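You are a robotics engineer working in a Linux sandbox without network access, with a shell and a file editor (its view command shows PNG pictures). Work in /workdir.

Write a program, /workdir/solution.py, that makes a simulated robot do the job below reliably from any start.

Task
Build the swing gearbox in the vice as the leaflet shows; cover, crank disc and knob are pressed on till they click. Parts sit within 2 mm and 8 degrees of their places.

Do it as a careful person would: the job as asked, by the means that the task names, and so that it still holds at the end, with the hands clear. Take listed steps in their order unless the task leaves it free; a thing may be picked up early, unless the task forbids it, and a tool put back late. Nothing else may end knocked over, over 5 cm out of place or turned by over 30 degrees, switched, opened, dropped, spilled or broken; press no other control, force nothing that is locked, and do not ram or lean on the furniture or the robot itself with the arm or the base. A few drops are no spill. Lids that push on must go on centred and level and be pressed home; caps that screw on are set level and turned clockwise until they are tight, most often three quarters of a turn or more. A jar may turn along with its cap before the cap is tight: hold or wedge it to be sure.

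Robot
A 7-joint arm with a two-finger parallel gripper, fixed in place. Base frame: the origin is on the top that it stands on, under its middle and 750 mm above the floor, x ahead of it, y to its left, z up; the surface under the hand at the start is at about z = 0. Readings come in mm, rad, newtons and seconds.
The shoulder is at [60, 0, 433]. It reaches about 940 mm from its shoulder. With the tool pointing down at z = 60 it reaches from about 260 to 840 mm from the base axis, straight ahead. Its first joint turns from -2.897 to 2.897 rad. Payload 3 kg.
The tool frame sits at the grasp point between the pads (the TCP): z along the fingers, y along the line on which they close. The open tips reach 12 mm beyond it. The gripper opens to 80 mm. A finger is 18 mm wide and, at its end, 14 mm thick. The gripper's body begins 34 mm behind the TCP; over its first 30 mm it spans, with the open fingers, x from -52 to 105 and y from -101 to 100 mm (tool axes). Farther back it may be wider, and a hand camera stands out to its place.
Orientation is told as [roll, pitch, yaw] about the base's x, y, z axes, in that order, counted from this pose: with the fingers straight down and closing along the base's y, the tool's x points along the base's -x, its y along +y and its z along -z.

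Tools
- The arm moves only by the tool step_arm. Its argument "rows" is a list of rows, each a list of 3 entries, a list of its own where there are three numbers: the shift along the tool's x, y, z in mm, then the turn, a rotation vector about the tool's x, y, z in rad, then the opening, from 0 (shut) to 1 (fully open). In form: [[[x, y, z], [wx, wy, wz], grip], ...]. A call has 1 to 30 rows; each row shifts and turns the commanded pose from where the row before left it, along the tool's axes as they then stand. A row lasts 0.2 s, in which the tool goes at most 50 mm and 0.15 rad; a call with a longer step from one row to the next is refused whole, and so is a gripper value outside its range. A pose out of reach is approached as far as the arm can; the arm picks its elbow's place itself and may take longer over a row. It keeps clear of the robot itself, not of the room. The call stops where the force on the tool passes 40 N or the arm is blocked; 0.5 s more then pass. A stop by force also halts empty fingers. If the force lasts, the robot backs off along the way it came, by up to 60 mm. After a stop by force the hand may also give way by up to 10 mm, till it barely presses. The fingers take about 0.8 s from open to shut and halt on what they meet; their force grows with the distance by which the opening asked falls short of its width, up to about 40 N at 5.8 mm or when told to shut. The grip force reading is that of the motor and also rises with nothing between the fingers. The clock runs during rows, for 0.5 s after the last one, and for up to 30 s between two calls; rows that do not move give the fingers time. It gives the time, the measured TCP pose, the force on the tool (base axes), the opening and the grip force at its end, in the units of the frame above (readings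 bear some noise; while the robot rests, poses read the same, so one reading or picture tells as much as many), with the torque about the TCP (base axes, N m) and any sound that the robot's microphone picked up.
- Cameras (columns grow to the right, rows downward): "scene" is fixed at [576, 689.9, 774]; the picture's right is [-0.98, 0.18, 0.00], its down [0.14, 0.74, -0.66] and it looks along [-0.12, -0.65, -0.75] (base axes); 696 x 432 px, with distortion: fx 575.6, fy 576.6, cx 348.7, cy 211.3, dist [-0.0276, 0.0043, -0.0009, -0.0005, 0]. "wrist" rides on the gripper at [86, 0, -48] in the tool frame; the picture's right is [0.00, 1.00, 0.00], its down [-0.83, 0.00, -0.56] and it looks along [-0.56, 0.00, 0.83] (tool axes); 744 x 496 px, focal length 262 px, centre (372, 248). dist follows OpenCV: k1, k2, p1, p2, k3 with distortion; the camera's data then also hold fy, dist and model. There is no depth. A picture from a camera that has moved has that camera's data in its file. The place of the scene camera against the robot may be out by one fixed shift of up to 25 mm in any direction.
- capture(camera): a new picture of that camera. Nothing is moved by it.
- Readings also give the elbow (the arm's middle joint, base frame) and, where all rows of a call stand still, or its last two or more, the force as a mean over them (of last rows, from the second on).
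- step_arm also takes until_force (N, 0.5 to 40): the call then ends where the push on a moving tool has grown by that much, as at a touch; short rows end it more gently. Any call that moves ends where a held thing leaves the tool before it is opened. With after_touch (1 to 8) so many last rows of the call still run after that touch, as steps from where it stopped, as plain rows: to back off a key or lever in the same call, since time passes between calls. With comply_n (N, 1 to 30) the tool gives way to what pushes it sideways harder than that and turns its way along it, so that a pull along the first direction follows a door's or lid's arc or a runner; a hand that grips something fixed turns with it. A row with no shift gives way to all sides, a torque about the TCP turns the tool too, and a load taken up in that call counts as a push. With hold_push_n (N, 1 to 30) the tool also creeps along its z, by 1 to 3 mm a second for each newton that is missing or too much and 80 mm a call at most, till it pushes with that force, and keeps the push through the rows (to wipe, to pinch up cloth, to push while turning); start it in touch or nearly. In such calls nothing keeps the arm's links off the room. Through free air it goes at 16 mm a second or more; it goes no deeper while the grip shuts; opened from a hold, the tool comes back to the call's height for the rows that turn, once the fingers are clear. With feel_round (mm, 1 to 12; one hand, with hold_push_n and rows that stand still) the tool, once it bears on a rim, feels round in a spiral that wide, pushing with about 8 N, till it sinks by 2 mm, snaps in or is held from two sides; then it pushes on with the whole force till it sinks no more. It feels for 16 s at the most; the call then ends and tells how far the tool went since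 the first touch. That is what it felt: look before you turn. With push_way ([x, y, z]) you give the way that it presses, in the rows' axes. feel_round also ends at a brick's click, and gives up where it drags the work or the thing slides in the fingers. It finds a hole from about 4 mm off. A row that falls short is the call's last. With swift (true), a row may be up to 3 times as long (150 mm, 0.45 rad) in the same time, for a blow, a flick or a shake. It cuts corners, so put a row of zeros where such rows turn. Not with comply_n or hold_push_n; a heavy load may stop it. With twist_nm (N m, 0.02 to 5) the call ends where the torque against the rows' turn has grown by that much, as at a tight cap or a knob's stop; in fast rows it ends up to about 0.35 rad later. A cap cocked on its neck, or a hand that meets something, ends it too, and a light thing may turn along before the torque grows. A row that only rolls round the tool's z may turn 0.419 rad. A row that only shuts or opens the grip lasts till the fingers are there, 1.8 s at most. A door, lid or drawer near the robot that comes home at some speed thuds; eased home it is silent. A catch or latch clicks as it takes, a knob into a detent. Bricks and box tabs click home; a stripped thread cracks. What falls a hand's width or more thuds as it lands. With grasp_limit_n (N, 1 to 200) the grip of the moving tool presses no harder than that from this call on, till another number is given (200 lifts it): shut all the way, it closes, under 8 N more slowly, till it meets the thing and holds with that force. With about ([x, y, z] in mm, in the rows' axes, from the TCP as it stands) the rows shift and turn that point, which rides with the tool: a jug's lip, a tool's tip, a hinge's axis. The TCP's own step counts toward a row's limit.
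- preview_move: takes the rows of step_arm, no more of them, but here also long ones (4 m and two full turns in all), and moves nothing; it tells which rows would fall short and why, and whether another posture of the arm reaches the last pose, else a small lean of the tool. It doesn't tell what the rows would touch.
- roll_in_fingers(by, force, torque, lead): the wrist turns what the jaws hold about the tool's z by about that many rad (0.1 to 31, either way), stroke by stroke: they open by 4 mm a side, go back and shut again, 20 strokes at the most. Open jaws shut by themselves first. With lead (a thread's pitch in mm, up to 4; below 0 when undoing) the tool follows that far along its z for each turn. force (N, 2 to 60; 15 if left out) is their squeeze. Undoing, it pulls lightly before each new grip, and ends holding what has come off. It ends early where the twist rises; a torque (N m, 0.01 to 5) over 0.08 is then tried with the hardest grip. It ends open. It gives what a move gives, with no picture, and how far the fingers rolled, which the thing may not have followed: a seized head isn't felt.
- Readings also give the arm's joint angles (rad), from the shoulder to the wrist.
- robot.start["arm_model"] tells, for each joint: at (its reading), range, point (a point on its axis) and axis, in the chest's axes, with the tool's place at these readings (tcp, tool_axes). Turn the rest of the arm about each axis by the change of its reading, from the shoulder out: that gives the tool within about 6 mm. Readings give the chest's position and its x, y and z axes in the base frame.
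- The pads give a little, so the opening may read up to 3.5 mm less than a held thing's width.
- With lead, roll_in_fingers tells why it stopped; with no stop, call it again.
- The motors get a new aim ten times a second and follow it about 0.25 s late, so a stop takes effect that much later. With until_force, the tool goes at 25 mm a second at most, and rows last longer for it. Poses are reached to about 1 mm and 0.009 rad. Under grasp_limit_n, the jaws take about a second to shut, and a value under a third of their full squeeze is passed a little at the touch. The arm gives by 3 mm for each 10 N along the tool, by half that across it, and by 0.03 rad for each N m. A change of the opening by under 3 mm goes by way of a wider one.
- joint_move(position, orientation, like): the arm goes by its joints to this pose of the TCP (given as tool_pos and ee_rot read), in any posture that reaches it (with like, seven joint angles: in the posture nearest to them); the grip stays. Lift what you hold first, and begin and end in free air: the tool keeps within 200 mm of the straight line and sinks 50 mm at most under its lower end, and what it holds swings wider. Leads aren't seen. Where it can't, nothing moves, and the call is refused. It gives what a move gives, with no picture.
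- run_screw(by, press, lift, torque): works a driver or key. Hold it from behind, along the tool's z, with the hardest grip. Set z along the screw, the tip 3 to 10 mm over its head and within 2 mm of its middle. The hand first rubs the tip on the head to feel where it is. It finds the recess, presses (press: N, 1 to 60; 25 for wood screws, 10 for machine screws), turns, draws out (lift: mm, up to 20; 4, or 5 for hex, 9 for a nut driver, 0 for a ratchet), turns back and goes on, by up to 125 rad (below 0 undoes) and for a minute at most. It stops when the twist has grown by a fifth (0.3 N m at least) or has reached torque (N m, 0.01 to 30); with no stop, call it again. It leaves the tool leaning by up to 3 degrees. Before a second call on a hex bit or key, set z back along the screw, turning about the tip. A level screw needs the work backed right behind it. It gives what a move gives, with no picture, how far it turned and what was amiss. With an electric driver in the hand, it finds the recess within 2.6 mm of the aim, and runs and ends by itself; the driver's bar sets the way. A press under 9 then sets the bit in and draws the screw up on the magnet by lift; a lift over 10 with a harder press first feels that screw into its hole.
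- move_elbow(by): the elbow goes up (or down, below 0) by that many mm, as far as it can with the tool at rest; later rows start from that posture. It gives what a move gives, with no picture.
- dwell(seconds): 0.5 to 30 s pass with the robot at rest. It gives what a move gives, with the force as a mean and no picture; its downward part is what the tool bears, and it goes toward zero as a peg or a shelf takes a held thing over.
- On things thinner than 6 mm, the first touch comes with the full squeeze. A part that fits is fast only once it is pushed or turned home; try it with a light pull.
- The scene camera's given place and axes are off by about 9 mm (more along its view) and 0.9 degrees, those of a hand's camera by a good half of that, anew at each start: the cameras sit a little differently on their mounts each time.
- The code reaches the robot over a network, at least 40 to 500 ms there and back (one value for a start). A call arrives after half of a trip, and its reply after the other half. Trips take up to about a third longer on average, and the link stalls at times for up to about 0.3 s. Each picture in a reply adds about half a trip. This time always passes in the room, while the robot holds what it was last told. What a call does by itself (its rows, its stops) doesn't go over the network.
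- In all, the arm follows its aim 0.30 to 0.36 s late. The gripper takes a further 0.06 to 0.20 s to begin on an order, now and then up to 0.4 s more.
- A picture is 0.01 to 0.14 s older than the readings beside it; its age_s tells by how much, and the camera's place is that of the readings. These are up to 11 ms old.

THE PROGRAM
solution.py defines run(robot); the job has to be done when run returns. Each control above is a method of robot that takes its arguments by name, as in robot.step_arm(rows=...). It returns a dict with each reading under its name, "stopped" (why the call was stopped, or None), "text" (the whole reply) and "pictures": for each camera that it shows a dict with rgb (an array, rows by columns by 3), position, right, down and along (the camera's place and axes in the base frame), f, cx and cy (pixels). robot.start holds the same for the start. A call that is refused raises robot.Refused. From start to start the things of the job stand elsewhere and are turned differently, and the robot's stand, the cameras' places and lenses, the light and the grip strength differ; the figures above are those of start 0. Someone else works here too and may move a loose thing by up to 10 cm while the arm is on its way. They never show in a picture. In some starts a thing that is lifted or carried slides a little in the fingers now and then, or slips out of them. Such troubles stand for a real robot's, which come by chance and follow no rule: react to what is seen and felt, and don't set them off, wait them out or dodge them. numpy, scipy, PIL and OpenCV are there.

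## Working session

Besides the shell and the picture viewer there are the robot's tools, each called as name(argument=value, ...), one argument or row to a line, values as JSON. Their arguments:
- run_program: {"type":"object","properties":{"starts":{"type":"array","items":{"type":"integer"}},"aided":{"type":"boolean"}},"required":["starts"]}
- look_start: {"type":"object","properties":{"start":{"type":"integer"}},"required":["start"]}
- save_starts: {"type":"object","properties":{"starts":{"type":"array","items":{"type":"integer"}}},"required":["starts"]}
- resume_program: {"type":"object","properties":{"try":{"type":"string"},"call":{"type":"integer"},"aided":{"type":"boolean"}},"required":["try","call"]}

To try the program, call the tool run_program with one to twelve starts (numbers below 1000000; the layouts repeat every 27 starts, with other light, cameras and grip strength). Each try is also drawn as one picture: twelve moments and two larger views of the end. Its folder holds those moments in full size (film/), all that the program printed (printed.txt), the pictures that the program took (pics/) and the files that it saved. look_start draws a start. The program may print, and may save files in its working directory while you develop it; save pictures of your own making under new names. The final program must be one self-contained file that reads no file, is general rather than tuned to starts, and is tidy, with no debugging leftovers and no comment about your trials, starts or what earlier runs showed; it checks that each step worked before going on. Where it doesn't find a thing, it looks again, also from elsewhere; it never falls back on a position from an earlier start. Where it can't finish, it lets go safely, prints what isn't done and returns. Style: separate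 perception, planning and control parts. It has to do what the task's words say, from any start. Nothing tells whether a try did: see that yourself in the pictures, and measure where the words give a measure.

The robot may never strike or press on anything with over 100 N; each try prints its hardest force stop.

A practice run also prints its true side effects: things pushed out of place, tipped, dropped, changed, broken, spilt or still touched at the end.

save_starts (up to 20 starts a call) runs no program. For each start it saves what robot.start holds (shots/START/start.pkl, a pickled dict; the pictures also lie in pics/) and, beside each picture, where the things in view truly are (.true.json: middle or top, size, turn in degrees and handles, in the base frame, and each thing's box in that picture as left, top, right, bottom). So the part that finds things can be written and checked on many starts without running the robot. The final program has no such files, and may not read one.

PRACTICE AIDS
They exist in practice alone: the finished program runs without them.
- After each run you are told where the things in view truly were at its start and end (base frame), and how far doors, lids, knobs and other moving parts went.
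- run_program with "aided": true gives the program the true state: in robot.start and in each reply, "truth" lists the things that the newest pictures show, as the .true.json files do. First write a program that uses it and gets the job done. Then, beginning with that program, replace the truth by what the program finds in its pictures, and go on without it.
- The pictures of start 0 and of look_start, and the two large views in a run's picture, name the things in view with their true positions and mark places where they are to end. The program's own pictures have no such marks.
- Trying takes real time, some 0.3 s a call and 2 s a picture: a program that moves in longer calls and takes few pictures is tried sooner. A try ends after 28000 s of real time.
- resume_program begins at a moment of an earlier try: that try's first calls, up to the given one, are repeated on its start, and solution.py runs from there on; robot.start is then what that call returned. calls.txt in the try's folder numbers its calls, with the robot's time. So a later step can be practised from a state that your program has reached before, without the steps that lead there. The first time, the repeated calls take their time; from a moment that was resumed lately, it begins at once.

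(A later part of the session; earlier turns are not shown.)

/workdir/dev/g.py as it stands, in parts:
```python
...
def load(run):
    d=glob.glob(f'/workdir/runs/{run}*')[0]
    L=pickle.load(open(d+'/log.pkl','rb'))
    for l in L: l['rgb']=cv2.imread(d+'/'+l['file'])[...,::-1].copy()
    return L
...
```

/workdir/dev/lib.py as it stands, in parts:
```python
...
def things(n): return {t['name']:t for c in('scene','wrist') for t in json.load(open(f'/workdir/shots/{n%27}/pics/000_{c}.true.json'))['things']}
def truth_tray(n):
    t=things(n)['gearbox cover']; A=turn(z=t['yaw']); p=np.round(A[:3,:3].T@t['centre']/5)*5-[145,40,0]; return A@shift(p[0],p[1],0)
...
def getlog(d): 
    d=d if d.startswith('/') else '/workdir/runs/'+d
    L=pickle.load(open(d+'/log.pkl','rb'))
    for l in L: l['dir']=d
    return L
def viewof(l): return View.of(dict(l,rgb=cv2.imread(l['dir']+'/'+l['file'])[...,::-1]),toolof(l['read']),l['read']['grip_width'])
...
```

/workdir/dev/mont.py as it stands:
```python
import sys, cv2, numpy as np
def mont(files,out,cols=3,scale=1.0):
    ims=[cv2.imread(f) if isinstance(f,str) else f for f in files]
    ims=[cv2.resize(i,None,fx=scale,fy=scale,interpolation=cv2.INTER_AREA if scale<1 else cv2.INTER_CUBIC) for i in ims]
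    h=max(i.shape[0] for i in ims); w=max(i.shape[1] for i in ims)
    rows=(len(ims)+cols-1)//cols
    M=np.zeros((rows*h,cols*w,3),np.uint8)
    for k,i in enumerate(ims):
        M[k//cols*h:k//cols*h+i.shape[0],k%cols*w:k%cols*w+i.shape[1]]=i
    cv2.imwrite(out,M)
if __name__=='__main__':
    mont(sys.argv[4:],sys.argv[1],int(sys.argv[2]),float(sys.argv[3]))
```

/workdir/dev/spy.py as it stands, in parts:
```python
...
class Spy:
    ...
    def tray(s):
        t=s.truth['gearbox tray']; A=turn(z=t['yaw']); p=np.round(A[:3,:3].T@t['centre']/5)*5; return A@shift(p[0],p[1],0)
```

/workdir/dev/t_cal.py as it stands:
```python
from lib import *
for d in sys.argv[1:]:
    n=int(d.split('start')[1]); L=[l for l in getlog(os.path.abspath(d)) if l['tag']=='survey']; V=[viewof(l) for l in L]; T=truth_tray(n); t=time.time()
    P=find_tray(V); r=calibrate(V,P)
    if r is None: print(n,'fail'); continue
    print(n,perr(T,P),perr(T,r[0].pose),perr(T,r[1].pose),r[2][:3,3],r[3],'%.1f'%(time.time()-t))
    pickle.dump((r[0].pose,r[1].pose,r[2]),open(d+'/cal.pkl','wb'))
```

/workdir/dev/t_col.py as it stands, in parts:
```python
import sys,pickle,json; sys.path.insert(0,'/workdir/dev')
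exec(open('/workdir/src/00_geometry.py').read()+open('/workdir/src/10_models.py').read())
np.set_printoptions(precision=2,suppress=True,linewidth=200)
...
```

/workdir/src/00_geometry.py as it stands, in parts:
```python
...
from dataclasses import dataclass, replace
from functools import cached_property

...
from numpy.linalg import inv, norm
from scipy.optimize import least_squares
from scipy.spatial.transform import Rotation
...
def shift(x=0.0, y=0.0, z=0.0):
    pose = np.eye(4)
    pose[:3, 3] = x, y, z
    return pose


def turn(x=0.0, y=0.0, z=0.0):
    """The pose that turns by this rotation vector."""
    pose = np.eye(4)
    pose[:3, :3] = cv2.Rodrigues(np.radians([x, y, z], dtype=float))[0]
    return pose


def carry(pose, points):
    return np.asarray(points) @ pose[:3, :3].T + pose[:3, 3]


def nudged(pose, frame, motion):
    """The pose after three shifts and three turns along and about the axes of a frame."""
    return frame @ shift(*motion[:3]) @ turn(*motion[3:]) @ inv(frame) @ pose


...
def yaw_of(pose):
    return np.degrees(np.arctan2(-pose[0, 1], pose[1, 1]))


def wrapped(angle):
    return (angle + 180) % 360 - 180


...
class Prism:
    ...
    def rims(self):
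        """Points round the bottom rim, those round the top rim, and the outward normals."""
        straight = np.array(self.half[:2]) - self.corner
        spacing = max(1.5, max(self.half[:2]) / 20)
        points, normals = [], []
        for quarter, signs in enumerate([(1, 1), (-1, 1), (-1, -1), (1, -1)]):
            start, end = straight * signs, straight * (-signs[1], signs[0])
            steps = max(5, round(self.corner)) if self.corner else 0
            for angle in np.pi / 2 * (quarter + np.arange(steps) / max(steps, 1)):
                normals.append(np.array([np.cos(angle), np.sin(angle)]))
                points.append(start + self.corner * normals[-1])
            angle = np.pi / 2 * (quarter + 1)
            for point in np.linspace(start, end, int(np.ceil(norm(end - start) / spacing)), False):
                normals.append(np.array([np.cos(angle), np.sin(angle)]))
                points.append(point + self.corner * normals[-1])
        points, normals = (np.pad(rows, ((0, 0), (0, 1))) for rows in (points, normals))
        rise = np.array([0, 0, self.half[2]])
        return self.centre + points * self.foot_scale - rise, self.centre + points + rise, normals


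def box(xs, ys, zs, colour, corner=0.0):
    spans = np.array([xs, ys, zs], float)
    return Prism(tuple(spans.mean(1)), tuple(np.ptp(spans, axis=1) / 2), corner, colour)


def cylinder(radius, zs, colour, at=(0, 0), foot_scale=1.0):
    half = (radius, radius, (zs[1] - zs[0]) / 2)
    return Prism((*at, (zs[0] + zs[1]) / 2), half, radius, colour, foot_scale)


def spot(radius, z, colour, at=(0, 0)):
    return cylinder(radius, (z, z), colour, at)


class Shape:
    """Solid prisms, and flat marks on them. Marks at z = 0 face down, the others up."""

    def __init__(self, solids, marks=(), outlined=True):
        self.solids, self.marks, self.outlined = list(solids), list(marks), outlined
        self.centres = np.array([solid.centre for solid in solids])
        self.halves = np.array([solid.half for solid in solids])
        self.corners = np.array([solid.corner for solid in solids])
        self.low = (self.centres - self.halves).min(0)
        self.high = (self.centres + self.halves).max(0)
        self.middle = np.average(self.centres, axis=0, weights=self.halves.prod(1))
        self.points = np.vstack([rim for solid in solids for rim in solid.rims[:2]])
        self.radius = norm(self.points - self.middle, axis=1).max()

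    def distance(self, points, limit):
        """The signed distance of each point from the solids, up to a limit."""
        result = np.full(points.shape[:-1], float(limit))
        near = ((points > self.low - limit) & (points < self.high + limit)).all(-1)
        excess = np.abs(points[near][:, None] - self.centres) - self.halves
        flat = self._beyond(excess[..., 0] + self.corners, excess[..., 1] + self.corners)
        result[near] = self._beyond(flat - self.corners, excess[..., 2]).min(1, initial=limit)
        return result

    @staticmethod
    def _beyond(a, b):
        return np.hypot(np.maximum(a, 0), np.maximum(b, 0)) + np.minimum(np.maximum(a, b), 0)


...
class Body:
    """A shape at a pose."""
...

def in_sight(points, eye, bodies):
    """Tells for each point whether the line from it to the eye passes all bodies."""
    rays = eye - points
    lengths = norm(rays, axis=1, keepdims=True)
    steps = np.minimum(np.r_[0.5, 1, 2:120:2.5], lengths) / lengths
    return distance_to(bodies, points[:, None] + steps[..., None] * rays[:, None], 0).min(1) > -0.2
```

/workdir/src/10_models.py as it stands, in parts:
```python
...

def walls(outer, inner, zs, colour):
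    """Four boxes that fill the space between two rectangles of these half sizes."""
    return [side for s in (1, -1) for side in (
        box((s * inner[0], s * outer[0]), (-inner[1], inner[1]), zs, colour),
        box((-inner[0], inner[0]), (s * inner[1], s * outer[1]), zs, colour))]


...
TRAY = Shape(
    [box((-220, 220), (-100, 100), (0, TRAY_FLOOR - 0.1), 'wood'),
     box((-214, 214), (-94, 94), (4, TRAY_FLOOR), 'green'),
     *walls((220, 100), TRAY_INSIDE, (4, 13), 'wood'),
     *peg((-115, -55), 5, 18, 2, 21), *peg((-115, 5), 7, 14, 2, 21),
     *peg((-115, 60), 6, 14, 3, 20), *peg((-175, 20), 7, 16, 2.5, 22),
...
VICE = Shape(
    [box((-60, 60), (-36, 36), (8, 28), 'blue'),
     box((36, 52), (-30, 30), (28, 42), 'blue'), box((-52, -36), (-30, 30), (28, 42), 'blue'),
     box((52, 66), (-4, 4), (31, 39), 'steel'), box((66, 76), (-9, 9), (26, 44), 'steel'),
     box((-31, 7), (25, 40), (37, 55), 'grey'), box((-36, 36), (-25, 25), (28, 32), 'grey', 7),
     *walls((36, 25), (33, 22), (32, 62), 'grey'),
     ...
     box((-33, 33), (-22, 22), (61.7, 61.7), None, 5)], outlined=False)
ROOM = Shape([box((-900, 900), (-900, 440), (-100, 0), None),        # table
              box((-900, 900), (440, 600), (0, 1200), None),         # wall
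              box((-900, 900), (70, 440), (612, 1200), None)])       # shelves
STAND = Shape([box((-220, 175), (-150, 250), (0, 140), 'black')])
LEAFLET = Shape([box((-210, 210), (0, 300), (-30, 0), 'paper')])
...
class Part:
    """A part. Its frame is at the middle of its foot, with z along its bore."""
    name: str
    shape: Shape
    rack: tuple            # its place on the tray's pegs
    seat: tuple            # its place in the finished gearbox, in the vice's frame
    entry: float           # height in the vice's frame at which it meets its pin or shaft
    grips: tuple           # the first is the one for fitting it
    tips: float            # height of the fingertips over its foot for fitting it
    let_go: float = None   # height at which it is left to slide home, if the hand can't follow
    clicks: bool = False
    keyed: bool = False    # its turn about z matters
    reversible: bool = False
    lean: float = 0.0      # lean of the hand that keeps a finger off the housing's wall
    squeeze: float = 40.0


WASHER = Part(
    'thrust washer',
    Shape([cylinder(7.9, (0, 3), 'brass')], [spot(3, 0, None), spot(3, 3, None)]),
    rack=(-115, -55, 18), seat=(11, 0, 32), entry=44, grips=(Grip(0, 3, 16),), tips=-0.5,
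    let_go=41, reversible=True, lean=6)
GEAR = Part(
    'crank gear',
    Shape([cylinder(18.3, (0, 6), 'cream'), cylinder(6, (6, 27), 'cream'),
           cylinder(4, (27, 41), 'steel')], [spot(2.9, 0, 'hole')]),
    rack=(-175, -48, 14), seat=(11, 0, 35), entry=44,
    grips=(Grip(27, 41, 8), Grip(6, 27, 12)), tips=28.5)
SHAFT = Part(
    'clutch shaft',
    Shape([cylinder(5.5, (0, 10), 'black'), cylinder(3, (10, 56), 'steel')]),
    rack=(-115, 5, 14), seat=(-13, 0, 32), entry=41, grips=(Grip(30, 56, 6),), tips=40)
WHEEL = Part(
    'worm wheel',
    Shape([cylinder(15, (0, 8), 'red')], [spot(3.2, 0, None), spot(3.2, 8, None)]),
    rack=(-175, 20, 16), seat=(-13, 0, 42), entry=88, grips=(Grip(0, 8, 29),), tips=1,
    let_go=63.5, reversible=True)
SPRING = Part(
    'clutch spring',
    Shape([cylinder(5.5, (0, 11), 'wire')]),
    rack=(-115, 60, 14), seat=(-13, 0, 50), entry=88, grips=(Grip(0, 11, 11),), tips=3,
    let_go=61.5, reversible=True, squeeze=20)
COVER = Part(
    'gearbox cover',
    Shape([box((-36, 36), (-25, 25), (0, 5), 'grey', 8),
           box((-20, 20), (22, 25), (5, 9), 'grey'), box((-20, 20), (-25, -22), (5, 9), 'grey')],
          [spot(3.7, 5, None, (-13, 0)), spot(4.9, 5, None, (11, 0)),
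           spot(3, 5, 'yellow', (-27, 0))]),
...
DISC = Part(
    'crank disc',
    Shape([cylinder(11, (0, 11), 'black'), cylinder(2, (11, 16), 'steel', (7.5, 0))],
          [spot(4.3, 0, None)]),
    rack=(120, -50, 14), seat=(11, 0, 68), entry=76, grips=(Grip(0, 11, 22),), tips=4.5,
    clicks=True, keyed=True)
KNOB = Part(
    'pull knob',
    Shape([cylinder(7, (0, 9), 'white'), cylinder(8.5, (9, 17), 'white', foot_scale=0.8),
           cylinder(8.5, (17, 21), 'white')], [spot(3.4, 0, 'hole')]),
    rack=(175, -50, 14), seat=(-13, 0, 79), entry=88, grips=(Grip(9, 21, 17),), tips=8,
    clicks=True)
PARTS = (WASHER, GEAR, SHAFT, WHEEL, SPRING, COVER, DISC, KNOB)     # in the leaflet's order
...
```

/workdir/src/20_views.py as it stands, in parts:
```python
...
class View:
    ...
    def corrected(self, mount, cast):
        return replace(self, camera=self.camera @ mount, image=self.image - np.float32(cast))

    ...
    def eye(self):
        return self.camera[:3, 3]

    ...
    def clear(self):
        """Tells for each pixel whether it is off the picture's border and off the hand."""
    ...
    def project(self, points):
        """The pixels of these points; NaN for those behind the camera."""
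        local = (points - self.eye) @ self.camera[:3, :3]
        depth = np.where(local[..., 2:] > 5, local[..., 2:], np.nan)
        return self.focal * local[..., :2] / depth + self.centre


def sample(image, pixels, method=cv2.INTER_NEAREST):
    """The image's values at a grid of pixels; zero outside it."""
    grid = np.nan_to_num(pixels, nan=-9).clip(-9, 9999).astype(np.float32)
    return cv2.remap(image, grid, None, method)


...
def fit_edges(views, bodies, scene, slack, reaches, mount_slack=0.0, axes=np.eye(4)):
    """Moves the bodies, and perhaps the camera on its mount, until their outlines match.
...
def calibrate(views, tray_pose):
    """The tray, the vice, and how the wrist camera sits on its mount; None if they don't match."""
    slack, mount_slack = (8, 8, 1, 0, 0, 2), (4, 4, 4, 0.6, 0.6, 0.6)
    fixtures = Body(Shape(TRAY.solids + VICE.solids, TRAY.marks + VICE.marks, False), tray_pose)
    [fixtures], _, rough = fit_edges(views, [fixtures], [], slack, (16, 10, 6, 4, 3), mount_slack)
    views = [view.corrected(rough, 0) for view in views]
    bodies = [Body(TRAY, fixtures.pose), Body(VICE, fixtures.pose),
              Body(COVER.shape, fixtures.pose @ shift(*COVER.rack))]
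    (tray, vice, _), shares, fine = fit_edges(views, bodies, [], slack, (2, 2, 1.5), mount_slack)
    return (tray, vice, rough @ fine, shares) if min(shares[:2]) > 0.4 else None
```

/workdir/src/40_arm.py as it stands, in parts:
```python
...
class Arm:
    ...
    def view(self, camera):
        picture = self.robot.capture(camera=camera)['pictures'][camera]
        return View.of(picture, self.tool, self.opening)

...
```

View /workdir/v/a.png

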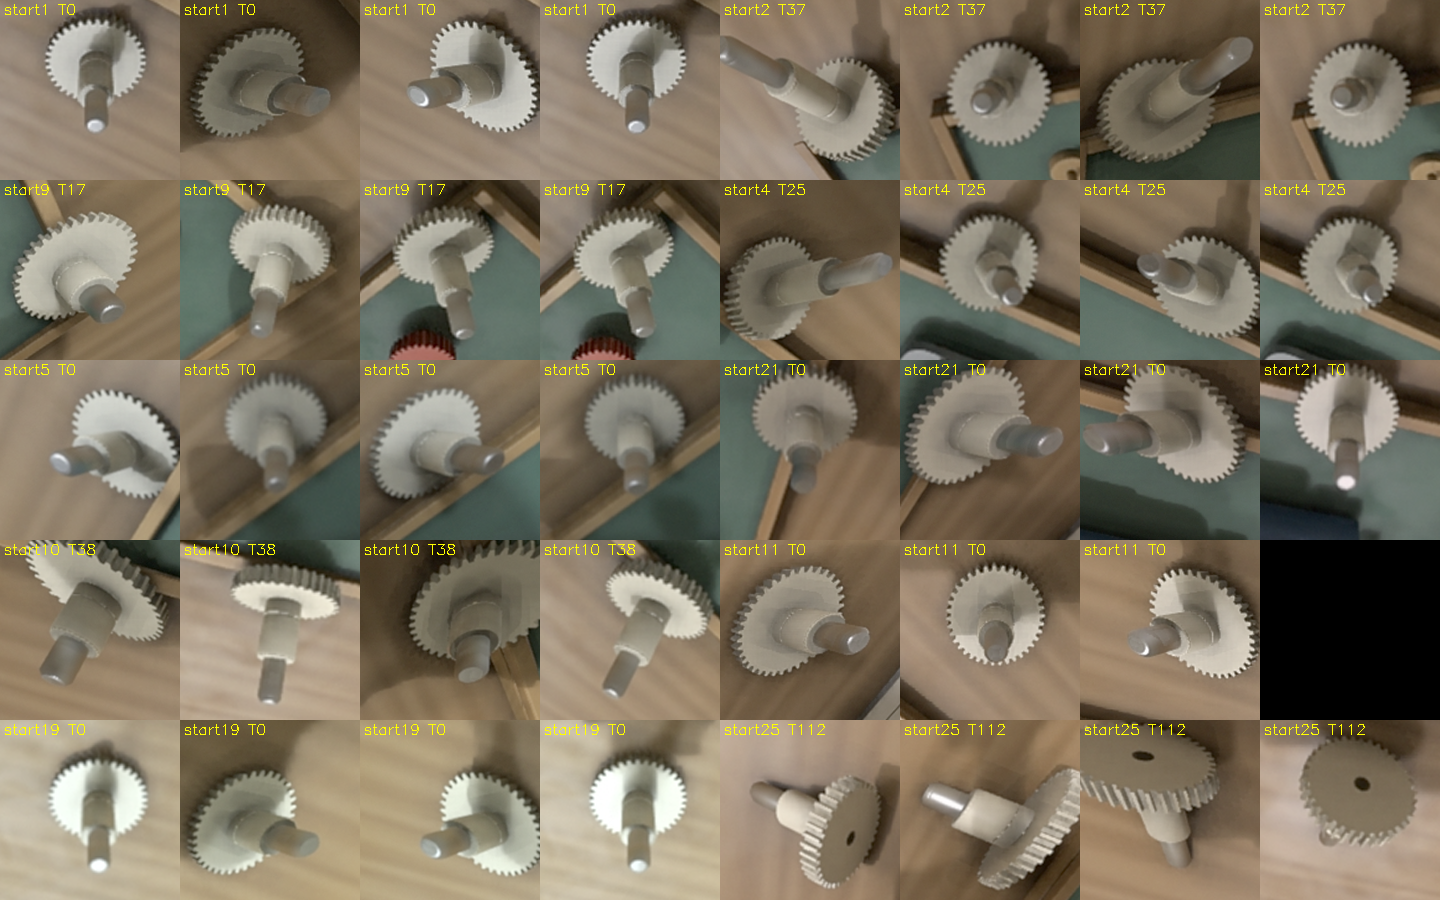

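View /workdir/v/b.png

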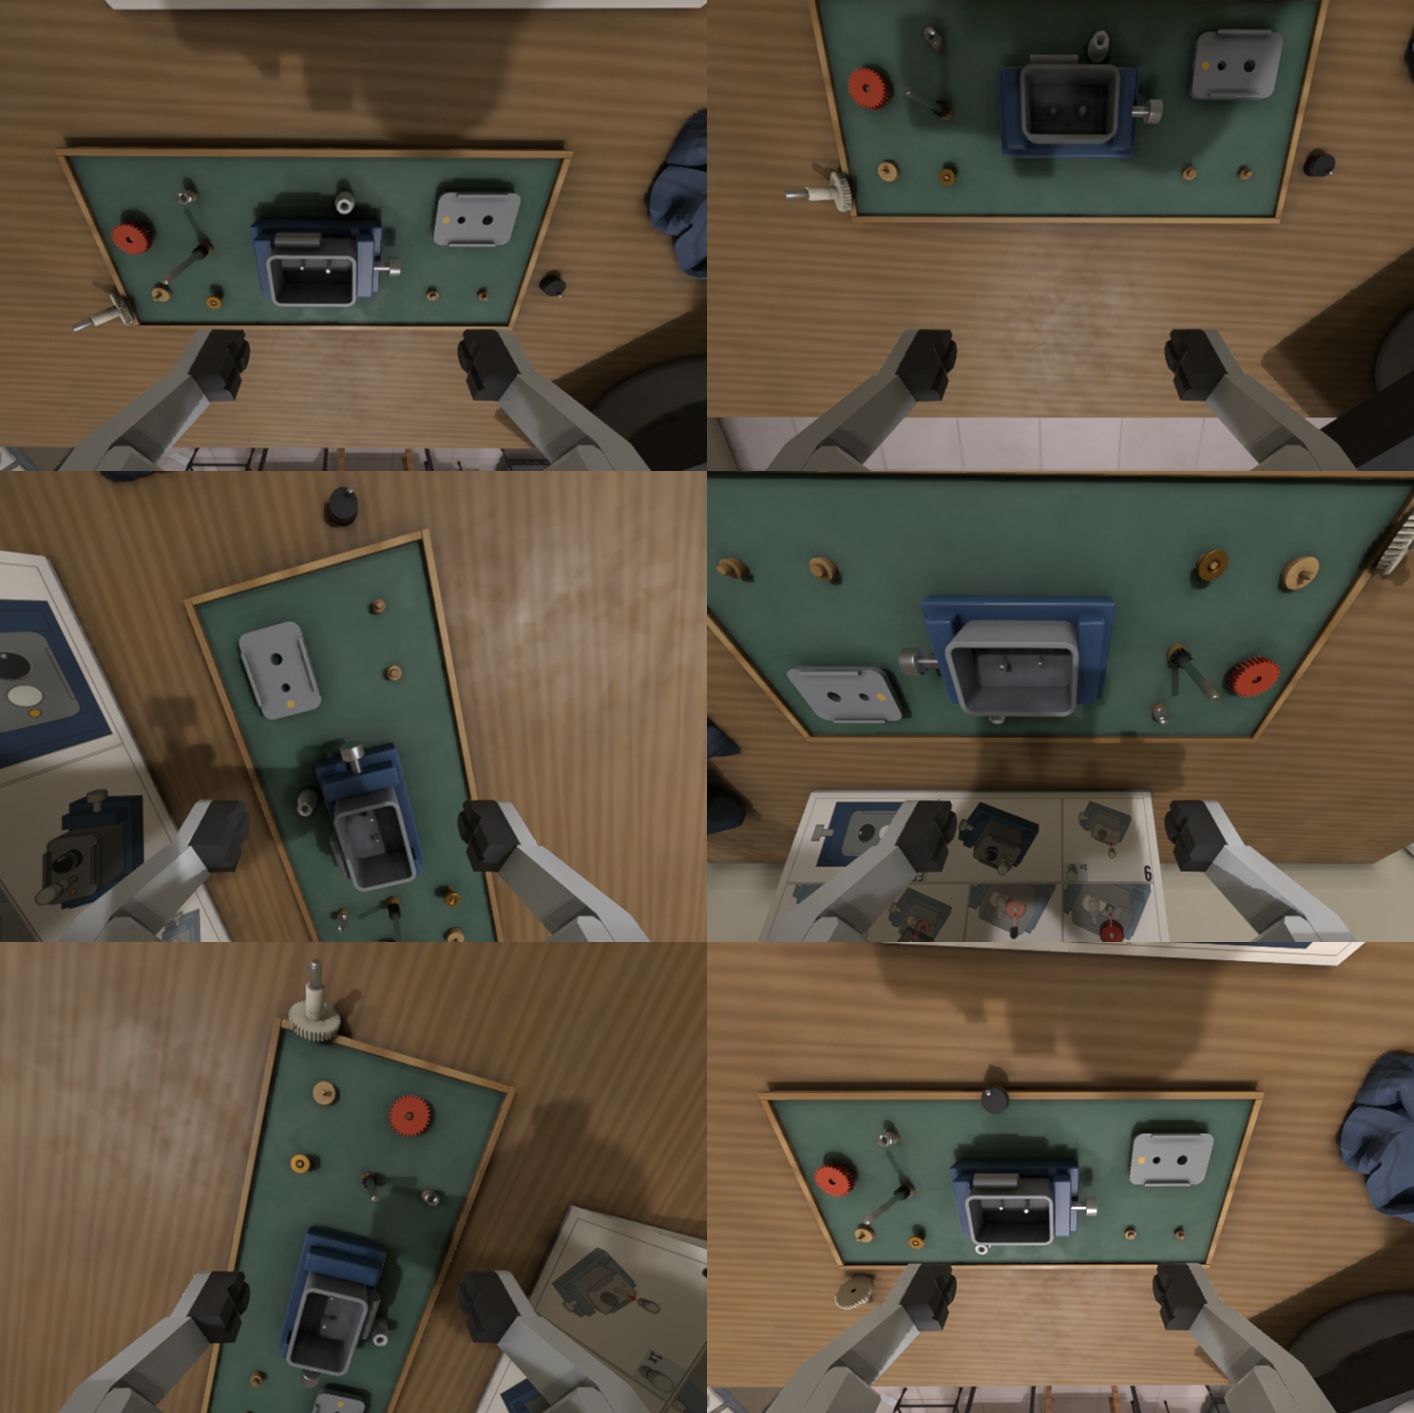

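```bash
cd /workdir && python - <<'E'
import re
p='src/00_geometry.py'; s=open(p).read()
s=s.replace('''        return self.centre + points * self.foot_scale - rise, self.centre + points + rise, normals

''','''        return self.centre + points * self.foot_scale - rise, self.centre + points + rise, normals

    def depth(self, eye, rays, shrink=0.0):
        """How far rays run till they meet the prism, or inf. The first axis holds x, y and z."""
        half = np.float32(self.half * np.array([self.foot_scale, self.foot_scale, 1]) - shrink)
        x, y, z = (eye[i] - np.float32(self.centre[i]) for i in range(3))
        spans = [(-z / rays[2], half[2] / abs(rays[2]))]
        if self.corner == self.half[0]:
            flat = rays[0] ** 2 + rays[1] ** 2
            inside = half[0] ** 2 * flat - (x * rays[1] - y * rays[0]) ** 2
            spans.append((-(x * rays[0] + y * rays[1]) / flat,
                          np.copysign(np.sqrt(abs(inside)), inside) / flat))
        else:
            spans += [(-x / rays[0], half[0] / abs(rays[0])), (-y / rays[1], half[1] / abs(rays[1]))]
        enters = reduce(np.maximum, (middle - reach for middle, reach in spans))
        leaves = reduce(np.minimum, (middle + reach for middle, reach in spans))
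        return np.where((enters <= leaves) & (enters > 0), enters, np.inf)

''')
s=s.replace('from functools import cached_property','from functools import cached_property, reduce')
s=s.replace('''    @staticmethod
    def _beyond''','''    def render(self, eye, rays):
        """How far each ray runs to the shape, and the number of the colour that it meets."""
        depth, colour = np.float32(np.inf), np.int8(0)
        for piece in self.solids + [mark for mark in self.marks if mark.colour]:
            own = piece.depth(eye, rays, 0.0 if piece.half[2] else -0.01)
            colour = np.where(own < depth, np.int8(PALETTE.index(piece.colour)), colour)
            depth = np.minimum(own, depth)
        return depth, colour

    @staticmethod
    def _beyond''')
s=s.replace('''        self.middle = np.average''','''        self.bounds = box(*zip(self.low, self.high), None)
        self.middle = np.average''')
i=s.index('def in_sight')
s=s[:i]+'''def rays_in(poses, eye, rays):
    """An eye and its rays in the frame of a pose, or of each of a stack of poses."""
    inverse = inv(poses).astype(np.float32)
    return (np.moveaxis(inverse[..., :3, :] @ np.float32([*eye, 1])[:, None], -2, 0),
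            np.moveaxis(inverse[..., :3, :3] @ np.float32(rays).T, -2, 0) + np.float32(1e-12))


def render(bodies, eye, rays):
    """How far each ray runs to the first body, and the number of the colour that it meets."""
    depth, colour = np.full(len(rays), np.inf, np.float32), np.zeros(len(rays), np.uint8)
    for body in bodies:
        own_eye, own_rays = rays_in(body.pose, eye, rays)
        near = np.flatnonzero(body.shape.bounds.depth(own_eye, own_rays) < depth)
        own_depth, own_colour = body.shape.render(own_eye, own_rays[:, near])
        colour[near] = np.where(own_depth < depth[near], own_colour, colour[near])
        depth[near] = np.minimum(own_depth, depth[near])
    return depth, colour


def in_sight(points, eye, bodies):
    """Tells for each point whether the line from it to the eye passes all bodies."""
    seen = np.ones(len(points), bool)
    for body in bodies:
        lines = rays_in(body.pose, eye, points - eye)
        for solid in body.shape.solids:
            seen &= solid.depth(*lines, shrink=0.2) > 1
    return seen


'''
s=s.replace("return np.where((enters <= leaves) & (enters > 0), enters, np.inf)","return np.where((enters <= leaves) & (leaves > 0), enters, np.inf)")
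open(p,'w').write(s)
p='src/10_models.py'; s=open(p).read()
s=s.replace('''def walls(''','''# Redness, blueness and brightness of the parts' materials: their means, then their spreads.
MATERIALS = {
    'black': ((0.03, 0.0, 4.2), (0.06, 0.08, 0.4)),
    'white': ((0.03, -0.05, 5.0), (0.06, 0.08, 0.35)),
    'cream': ((0.06, -0.15, 4.9), (0.05, 0.08, 0.35)),
    'steel': ((0.07, -0.08, 4.7), (0.08, 0.09, 0.4)),
    'wire': ((0.03, -0.08, 4.5), (0.12, 0.12, 0.45)),
    'grey': ((0.01, 0.02, 4.7), (0.04, 0.05, 0.35)),
    'brass': ((0.35, -0.7, 4.5), (0.12, 0.25, 0.4)),
    'red': ((0.8, -0.2, 4.1), (0.25, 0.12, 0.45)),
    'yellow': ((0.2, -0.6, 5.0), (0.1, 0.3, 0.4)),
    'hole': ((0.05, -0.05, 3.7), (0.12, 0.15, 0.6)),
}
PALETTE = (None, *MATERIALS, 'bore', 'wood', 'green', 'blue', 'paper')


def walls(''')
s=s.replace("box((-900, 900), (-900, 440), (-100, 0), None),        # table","box((-900, 900), (-400, 440), (-100, 0), 'wood'),      # table")
s=s.replace("spot(3, 0, None), spot(3, 3, None)","spot(3, 0, 'bore'), spot(3, 3, 'bore')").replace("spot(3.2, 0, None), spot(3.2, 8, None)","spot(3.2, 0, 'bore'), spot(3.2, 8, 'bore')")
s=s.replace("spot(3.7, 5, None, (-13, 0)), spot(4.9, 5, None, (11, 0))","spot(3.7, 5, 'bore', (-13, 0)), spot(4.9, 5, 'bore', (11, 0))").replace("spot(4.3, 0, None)","spot(4.3, 0, 'hole')")
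open(p,'w').write(s)
p='src/20_views.py'; s=open(p).read()
s=s.replace("[fixtures], _, rough = fit_edges(views, [fixtures], [], slack, (16, 10, 6, 4, 3), mount_slack)","[fixtures], _, rough = fit_edges(views, [fixtures], [], (8, 8, 0, 0, 0, 2), (16, 10, 6, 4, 3), mount_slack)")
open(p,'w').write(s)
E
cd dev && python t_cal.py ../runs/016_start{1,2,9} ../runs/017*; python - <<'E'
from lib import *
print([things(n)['gearbox cover']['foot_top_z'][0] for n in range(27)])
E
```

```text
1 [ 0.  1.  0. -1.] [-0.58 -0.26  0.48  0.03] [-0.55 -0.02  0.51 -0.07] [-2.92 -0.37 -2.07] [0.97 0.99 0.81] 0.8
2 [-0.63  3.7   0.   -0.  ] [-0.2   0.46  0.01  0.05] [-0.05  0.49  0.24  0.05] [-0.79 -1.46  5.68] [0.96 0.97 0.83] 0.8
9 [ 2.2   0.87  0.   -0.  ] [ 0.56 -0.31  0.75  0.  ] [ 0.54 -0.2   0.86 -0.06] [-1.61 -6.01 -3.18] [0.96 0.96 0.77] 0.8
10 [-2. -1.  0.  0.] [-0.37  0.28  0.46  0.03] [-0.45  0.28  0.7  -0.01] [-3.81 -3.92  5.5 ] [0.97 0.95 0.81] 0.8
11 [ 2.2   0.87  0.   -0.  ] [-0.43 -0.36  0.12  0.04] [-0.33 -0.33  0.29  0.02] [-1.78 -2.05 -2.43] [0.97 0.94 0.84] 0.9
13 [-2. -1.  0.  0.] [-0.53 -0.28  0.47 -0.  ] [-0.51 -0.14  0.5  -0.07] [-4.65 -0.21  7.24] [0.97 0.96 0.81] 0.8
14 [ 2. -1.  0.  0.] [-0.23 -0.44  0.11  0.06] [-0.37 -0.26  0.09  0.08] [-4.85 -1.48  2.77] [0.97 0.97 0.81] 0.8
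19 [ 2. -1.  0.  0.] [-0.55 -0.49 -0.48  0.01] [-0.4  -0.4  -0.13 -0.03] [-2.64 -6.35 -4.92] [0.99 0.92 0.78] 0.8
20 [-0.72  0.87  0.   -0.  ] [0.43 0.14 0.78 0.02] [0.17 0.23 1.28 0.01] [ 2.11  4.51 -5.82] [0.98 0.97 0.82] 0.8
21 [ 0.28  3.7   0.   -0.  ] [ 0.47 -0.19  0.45  0.06] [ 0.4  -0.14  0.79  0.07] [1.36 3.18 4.9 ] [0.96 0.97 0.78] 0.8
22 [ 2.55  0.87  0.   -0.  ] [-0.23  0.31  0.14  0.04] [-0.21  0.33  0.36 -0.  ] [-2.38 -1.2   8.73] [0.99 0.96 0.81] 0.8
25 [-3.46  0.87  0.   -0.  ] [ 0.23 -0.32 -0.    0.09] [-0.01 -0.06  0.2   0.08] [ 1.86 -0.89 -0.2 ] [0.98 0.97 0.82] 0.8
4 [ 4.  1.  0. -1.] [-0.77  0.04 -0.11 -0.  ] [-0.46  0.13  0.21 -0.03] [-2.09 -3.56 -3.45] [0.98 0.95 0.78] 0.8
5 [ 2.2   0.87  0.   -0.  ] [-0.29 -0.28  0.43  0.01] [-0.2  -0.24  1.11  0.02] [-1.84 -0.95 -3.77] [1.   0.92 0.72] 0.9
8 [2. 3. 0. 0.] [ 0.41 -0.11  0.73  0.07] [ 0.38 -0.1   0.68  0.09] [ 1.37  0.55 -5.2 ] [0.9  0.95 0.75] 0.8
[16.0, 16.0, 16.0, 16.0, 16.0, 16.0, 16.0, 16.0, 16.0, 16.0, 16.0, 16.0, 16.0, 16.0, 16.0, 16.0, 16.0, 16.0, 16.0, 16.0, 16.0, 16.0, 16.0, 16.0, 16.0, 16.0, 16.0]
```

```bash
cd /workdir && cat > src/25_parts.py <<'E'
# ---- The parts, from colours ---------------------------------------------------------

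def colour_cast(views, tray):
    """What the light and the camera add to the logarithm of red, green and blue."""
    floor = carry(tray.pose, np.mgrid[-200:201:10, -80:81:10, 8:9].T[0])
    tones = np.vstack([sample(view.tones, view.project(floor))[
        sample(view.clear, view.project(floor)) > 0] for view in views])
    redness, blueness, brightness = np.median(tones, axis=0) - FLOOR_TONES
    return np.array([redness, 0, blueness]) + brightness


class Contrast:
    """A view set against the known scene: how well each pixel suits a material instead."""

    def __init__(self, view, scene):
        self.view = view
        height, width = view.clear.shape
        rays = view.rays(np.mgrid[0.5:width:2, 0.5:height:2].T.reshape(-1, 2))
        self.depth, expected = (
            cv2.resize(layer.reshape(height // 2, -1), (width, height), None, 0, 0, cv2.INTER_NEAREST)
            for layer in render(scene, view.eye, rays))
        size, low = np.float32([0.03, 0.03, 0.15]), np.float32([-0.7, -1.1, 2])
        bins = np.int32((view.tones - low) / size).clip(0, (63, 63, 31))
        bins = np.ravel_multi_index((expected, *cv2.split(bins)), (len(PALETTE), 64, 64, 32))
        usual = np.bincount(bins[view.clear > 0], minlength=len(PALETTE) * 64 * 64 * 32)
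        usual = np.float32(usual).reshape(-1, 64, 64, 32)
        for counts in usual[1:]:
            if counts.any():
                counts[:] = gaussian_filter(counts, 0.7) / counts.sum() / size.prod()
        self.usual = usual.ravel()[bins]
        self.valid = view.clear * (expected > 0)

    def gain(self, colour, pixels):
        """The logarithm of the odds that these pixels show a material and not the scene."""
        if colour not in MATERIALS:
            return np.zeros(pixels.shape[:-1])
        mean, spread = np.float32(MATERIALS[colour])
        misfit = np.sum(((sample(self.view.tones, pixels) - mean) / spread) ** 2, axis=-1)
        density = np.exp(-misfit / 2) / spread.prod() / (2 * np.pi) ** 1.5
        return np.log((density + 1) / (sample(self.usual, pixels) + 1)) * sample(self.valid, pixels)


def likely_spots(part, contrasts, frame, reach, count=3, cell=3):
    """The points within `reach` of a frame's origin at which a part most likely has its middle."""
    size = part.shape.high - part.shape.low
    grid = carry(frame, np.mgrid[-reach[0]:reach[0]:cell, -reach[1]:reach[1]:cell, 4:70:8].T)
    scores = np.zeros(grid.shape[:-1])
    for contrast in contrasts:
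        height, width = contrast.depth.shape
        gains = np.float32(contrast.gain(part.colour, np.mgrid[:width, :height].T))
        for score, layer in zip(scores, grid):
            pixels = contrast.view.project(layer)
            in_front = norm(layer - contrast.view.eye, axis=-1) < sample(contrast.depth, pixels)
            blob = cv2.GaussianBlur(sample(gains, pixels) * in_front, (0, 0), size[1] / cell / 4)
            score += blob
    spots = []
    for _ in range(count):
        spots.append(grid.reshape(-1, 3)[scores.argmax()])
        scores[norm(grid - spots[-1], axis=-1) < 1.5 * part.shape.radius] = -np.inf
    return spots


class Evidence:
    """What the views show round a point, ready to score poses of a shape there."""

    def __init__(self, shape, contrasts, centre, slack, fineness):
        self.shape, self.bundles = shape, []
        reach = shape.radius + slack
        disc = np.mgrid[-1:1:fineness * 1j, -1:1:fineness * 1j].T.reshape(-1, 2)
        disc = reach * disc[norm(disc, axis=1) <= 1]
        for contrast in contrasts:
            eye = contrast.view.eye
            points = centre + disc @ np.linalg.svd([centre - eye])[2][1:]
            pixels = contrast.view.project(points[None])
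            if sample(contrast.valid, pixels).any():
                gains = np.vstack([contrast.gain(colour, pixels) for colour in PALETTE])
                rays = (points - eye) / norm(points - eye, axis=1, keepdims=True)
                self.bundles.append((eye, rays, sample(contrast.depth, pixels) + 1, gains))
        self.weight = (reach / shape.radius) ** 2 / len(disc) / max(len(self.bundles), 1)

    def scores(self, poses):
        total = np.zeros(len(poses))
        for eye, rays, limit, gains in self.bundles:
            depth, colour = self.shape.render(*rays_in(poses, eye, rays))
            total += np.sum(gains[colour, np.arange(len(rays))] * (depth < limit), axis=1)
        return total * self.weight

    def climb(self, pose, steps):
        """The score and the pose at the end of a walk uphill, in steps of these sizes."""
        middle = shift(*self.shape.middle)
        for step in steps:
            sizes = np.diag([step] * 3 + [np.degrees(1.5 * step / self.shape.radius)] * 3)
            moves = np.array([nudged(np.eye(4), middle, move) for move in (np.zeros(6), *sizes, *-sizes)])
            for _ in range(8):
                scores = self.scores(pose @ moves)
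                pose = pose @ moves[scores.argmax()]
                if not scores.argmax():
                    break
        return scores.max(), pose


def rough_poses(part, contrasts, centre):
    """The best few poses of a part near a point, each after its score."""
    evidence = Evidence(part.shape, contrasts, centre, 8, 24)
    leans = [(0, 0), (180, 0), *itertools.product((45, 90, 135), range(0, 360, 60))]
    poses = [shift(*centre) @ turn(z=towards) @ turn(y=tilt) @ turn(z=spin) @ shift(*-part.shape.middle)
             for tilt, towards in leans for spin in range(0, 360, 60 if part.keyed and tilt % 180 == 0 else 360)]
    return sorted((evidence.climb(pose, (4, 2)) for pose in poses), key=lambda pair: -pair[0])


E
python - <<'E'
p='/workdir/src/20_views.py'; s=open(p).read()
s=s.replace('''        return self.focal * local[..., :2] / depth + self.centre

''','''        return self.focal * local[..., :2] / depth + self.centre

    def rays(self, pixels):
        local = np.column_stack([(pixels - self.centre) / self.focal, np.ones(len(pixels))])
        return local / norm(local, axis=1, keepdims=True) @ self.camera[:3, :3].T

''')
open(p,'w').write(s)
p='/workdir/src/00_geometry.py'; s=open(p).read()
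s=s.replace("from scipy.optimize","from scipy.ndimage import gaussian_filter\nfrom scipy.optimize")
open(p,'w').write(s)
p='/workdir/src/10_models.py'; s=open(p).read()
s=s.replace("PALETTE = (","FLOOR_TONES = (-0.22, -0.11, 4.5)\nPALETTE = (")
s=s.replace("""    squeeze: float = 40.0
""","""    squeeze: float = 40.0

    @property
    def colour(self):
        return max(self.shape.solids, key=lambda solid: np.prod(solid.half)).colour
""")
open(p,'w').write(s)
E
cat >> dev/lib.py <<'E'
DS=['016_start1','016_start2','016_start9']+['017_start%d'%n for n in (4,5,8,10,11,13,14,19,20,21,22,25)]
BY={p.name:p for p in PARTS}
def dataset(d):
    L=getlog(d); tp,vp,m=pickle.load(open(L[0]['dir']+'/cal.pkl','rb')); tray=Body(TRAY,tp)
    cast=colour_cast([viewof(l).corrected(m,0) for l in L if l['tag']=='survey'],tray)
    for l in L: l['v']=viewof(l).corrected(m,cast)
    scene=[Body(ROOM,tp),tray,Body(VICE,vp),Body(STAND,np.eye(4))]+[Body(LEAFLET,tp@shift(x,185)@turn(x=62)) for x in(-120,120)]
    rack={p:Body(p.shape,tp@shift(*p.rack)) for p in (WASHER,SHAFT,WHEEL,SPRING,COVER)}
    return L,scene,rack,cast
def boxc(b): return carry(b.pose,(b.shape.low+b.shape.high)/2)
E
cat > dev/t_find.py <<'E'
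from lib import *
for d in DS:
    L,scene,rack,cast=dataset(d); t=time.time(); sc=scene+list(rack.values())
    S=[l for l in L if l['tag']=='survey']; C=[Contrast(l['v'],sc) for l in S]; t1=time.time(); out=[]
    for p in (GEAR,DISC,KNOB):
        sp=likely_spots(p,C,scene[1].pose,(330,230)); c=np.array(S[-1]['truth'][p.name]['centre'])
        out.append([int(norm(s-c)) for s in sp])
    print(d,cast,out,'%.1f %.1f'%(t1-t,time.time()-t1))
E
cd dev && python t_find.py
```

```text
016_start1 [-0.07 -0.06 -0.03] [[16, 352, 316], [2, 106, 146], [376, 258, 148]] 0.4 0.8
016_start2 [-0.03 -0.07 -0.08] [[23, 57, 100], [6, 246, 259], [275, 290, 9]] 0.5 0.7
016_start9 [0.02 0.02 0.01] [[12, 150, 191], [1, 268, 282], [222, 294, 242]] 0.4 0.7
017_start4 [0.04 0.02 0.  ] [[22, 55, 354], [1, 117, 90], [236, 229, 9]] 0.3 0.7
017_start5 [-0.03 -0.    0.03] [[16, 208, 160], [3, 258, 254], [117, 135, 141]] 0.3 0.7
017_start8 [-0.    0.01  0.06] [[16, 232, 521], [6, 79, 253], [216, 2, 205]] 0.3 0.7
017_start10 [0.04 0.03 0.01] [[15, 58, 308], [4, 18, 128], [337, 353, 10]] 0.4 0.7
017_start11 [0.16 0.12 0.12] [[16, 256, 288], [2, 19, 361], [4, 276, 264]] 0.3 0.7
017_start13 [0.07 0.12 0.16] [[16, 289, 318], [2, 206, 174], [81, 100, 2]] 0.3 0.7
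017_start14 [ 0.02 -0.03 -0.04] [[16, 203, 53], [5, 76, 268], [4, 235, 218]] 0.3 0.7
017_start19 [0.28 0.34 0.32] [[17, 417, 333], [5, 287, 300], [271, 8, 272]] 0.3 0.7
017_start20 [0.18 0.23 0.26] [[16, 482, 514], [3, 46, 204], [3, 109, 97]] 0.4 0.7
017_start21 [ 0.05 -0.    0.  ] [[13, 427, 273], [5, 132, 270], [285, 295, 3]] 0.4 0.7
017_start22 [0.19 0.14 0.08] [[17, 73, 49], [6, 390, 308], [1, 321, 216]] 0.3 0.7
017_start25 [0.1  0.06 0.04] [[3, 285, 161], [1, 153, 214], [2, 193, 175]] 0.3 0.7
```

```bash
cd /workdir && python - <<'E'
import sys; sys.path.insert(0,'dev')
from lib import *
for n in range(27):
    T=truth_tray(n); o=[]
    for k,t in things(n).items():
        if k not in BY and 'gearbox' not in k or 'leaf' in k: o.append((k,carry(inv(T),t['centre']).round().tolist(),t['size'],round(wrapped(t['yaw']-yaw_of(T))) if 'yaw' in t else None))
    if n<6: print(n,o)
    else: print(n,[(a[:8],b) for a,b,c,d in o])
E
```

```text
0 []
1 [('gearbox leaflet', [98.0, 263.0, 133.0], [420.0, 193.0, 265.0], 1)]
2 []
3 []
4 [('gearbox leaflet', [58.0, 287.0, 133.0], [420.0, 193.0, 265.0], -8)]Traceback (most recent call last):
  File "<stdin>", line 6, in <module>
KeyError: 'size'
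```

```bash
cd /workdir && python - <<'E'
import sys; sys.path.insert(0,'dev')
from lib import *
for d in DS:
    n=int(d.split('start')[1]); T=truth_tray(n); o=[]
    for k,t in getlog(d)[-1]['truth'].items():
        if k not in BY and 'gearbox' not in k or 'leaf' in k: o.append((k[-7:],carry(inv(T),t['centre']).round().tolist(),t.get('size'),round(wrapped(t['yaw']-yaw_of(T))) if 'yaw' in t else None))
    print(n,o,carry(inv(T),[0,0,0]).round())
E
cd dev; python mont.py ../v/b.png 4 0.5 ../runs/016_start{1,9}/x000.png ../runs/017_start{4,5,8,10,11,13,14,19,20,22}/x000.png
```

```text
1 [('leaflet', [98.0, 263.0, 133.0], [420.0, 193.0, 265.0], 1), (' shorts', [455.0, 75.0, 29.0], None, None)] [-500. -215.    0.]
2 [('leaflet', [70.0, 292.0, 133.0], [420.0, 193.0, 265.0], 0), (' shorts', [455.0, 75.0, 29.0], None, None)] [ 500. -265.    0.]
9 [('leaflet', [78.0, 276.0, 133.0], [420.0, 193.0, 265.0], 5), (' shorts', [455.0, 75.0, 29.0], None, None)] [ 500. -265.    0.]
4 [('leaflet', [58.0, 287.0, 133.0], [420.0, 193.0, 265.0], -8), (' shorts', [455.0, 75.0, 29.0], None, None)] [-500. -215.    0.]
5 [('leaflet', [49.0, 306.0, 133.0], [420.0, 193.0, 265.0], 1), (' shorts', [455.0, 75.0, 29.0], None, None)] [ 500. -265.    0.]
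8 [('leaflet', [32.0, 284.0, 133.0], [420.0, 193.0, 265.0], 6), (' shorts', [455.0, 75.0, 29.0], None, None)] [ 450. -265.    0.]
10 [('leaflet', [72.0, 273.0, 133.0], [420.0, 193.0, 265.0], -5), (' shorts', [455.0, 75.0, 29.0], None, None)] [-450. -265.    0.]
11 [('leaflet', [14.0, 315.0, 133.0], [420.0, 193.0, 265.0], 1), (' shorts', [455.0, 75.0, 29.0], None, None)] [ 500. -265.    0.]
13 [('leaflet', [59.0, 290.0, 133.0], [420.0, 193.0, 265.0], 2), (' shorts', [455.0, 75.0, 29.0], None, None)] [-450. -265.    0.]
14 [('leaflet', [109.0, 280.0, 133.0], [420.0, 193.0, 265.0], -7), (' shorts', [455.0, 75.0, 29.0], None, None)] [-450. -265.    0.]
19 [('leaflet', [-18.0, 296.0, 133.0], [420.0, 193.0, 265.0], 4), (' shorts', [455.0, 75.0, 29.0], None, None)] [-450. -265.    0.]
20 [('leaflet', [-1.0, 306.0, 133.0], [420.0, 193.0, 265.0], 2), (' shorts', [455.0, 75.0, 29.0], None, None)] [ 350. -265.    0.]
21 [('leaflet', [50.0, 289.0, 133.0], [420.0, 193.0, 265.0], 2), (' shorts', [455.0, 75.0, 29.0], None, None)] [ 450. -265.    0.]
22 [('leaflet', [-108.0, 263.0, 133.0], [420.0, 193.0, 265.0], 1), (' shorts', [455.0, 76.0, 29.0], None, None)] [-450. -265.    0.]
25 [('leaflet', [44.0, 293.0, 133.0], [420.0, 193.0, 265.0], -2), (' shorts', [455.0, 75.0, 29.0], None, None)] [ 500. -265.    0.]
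```

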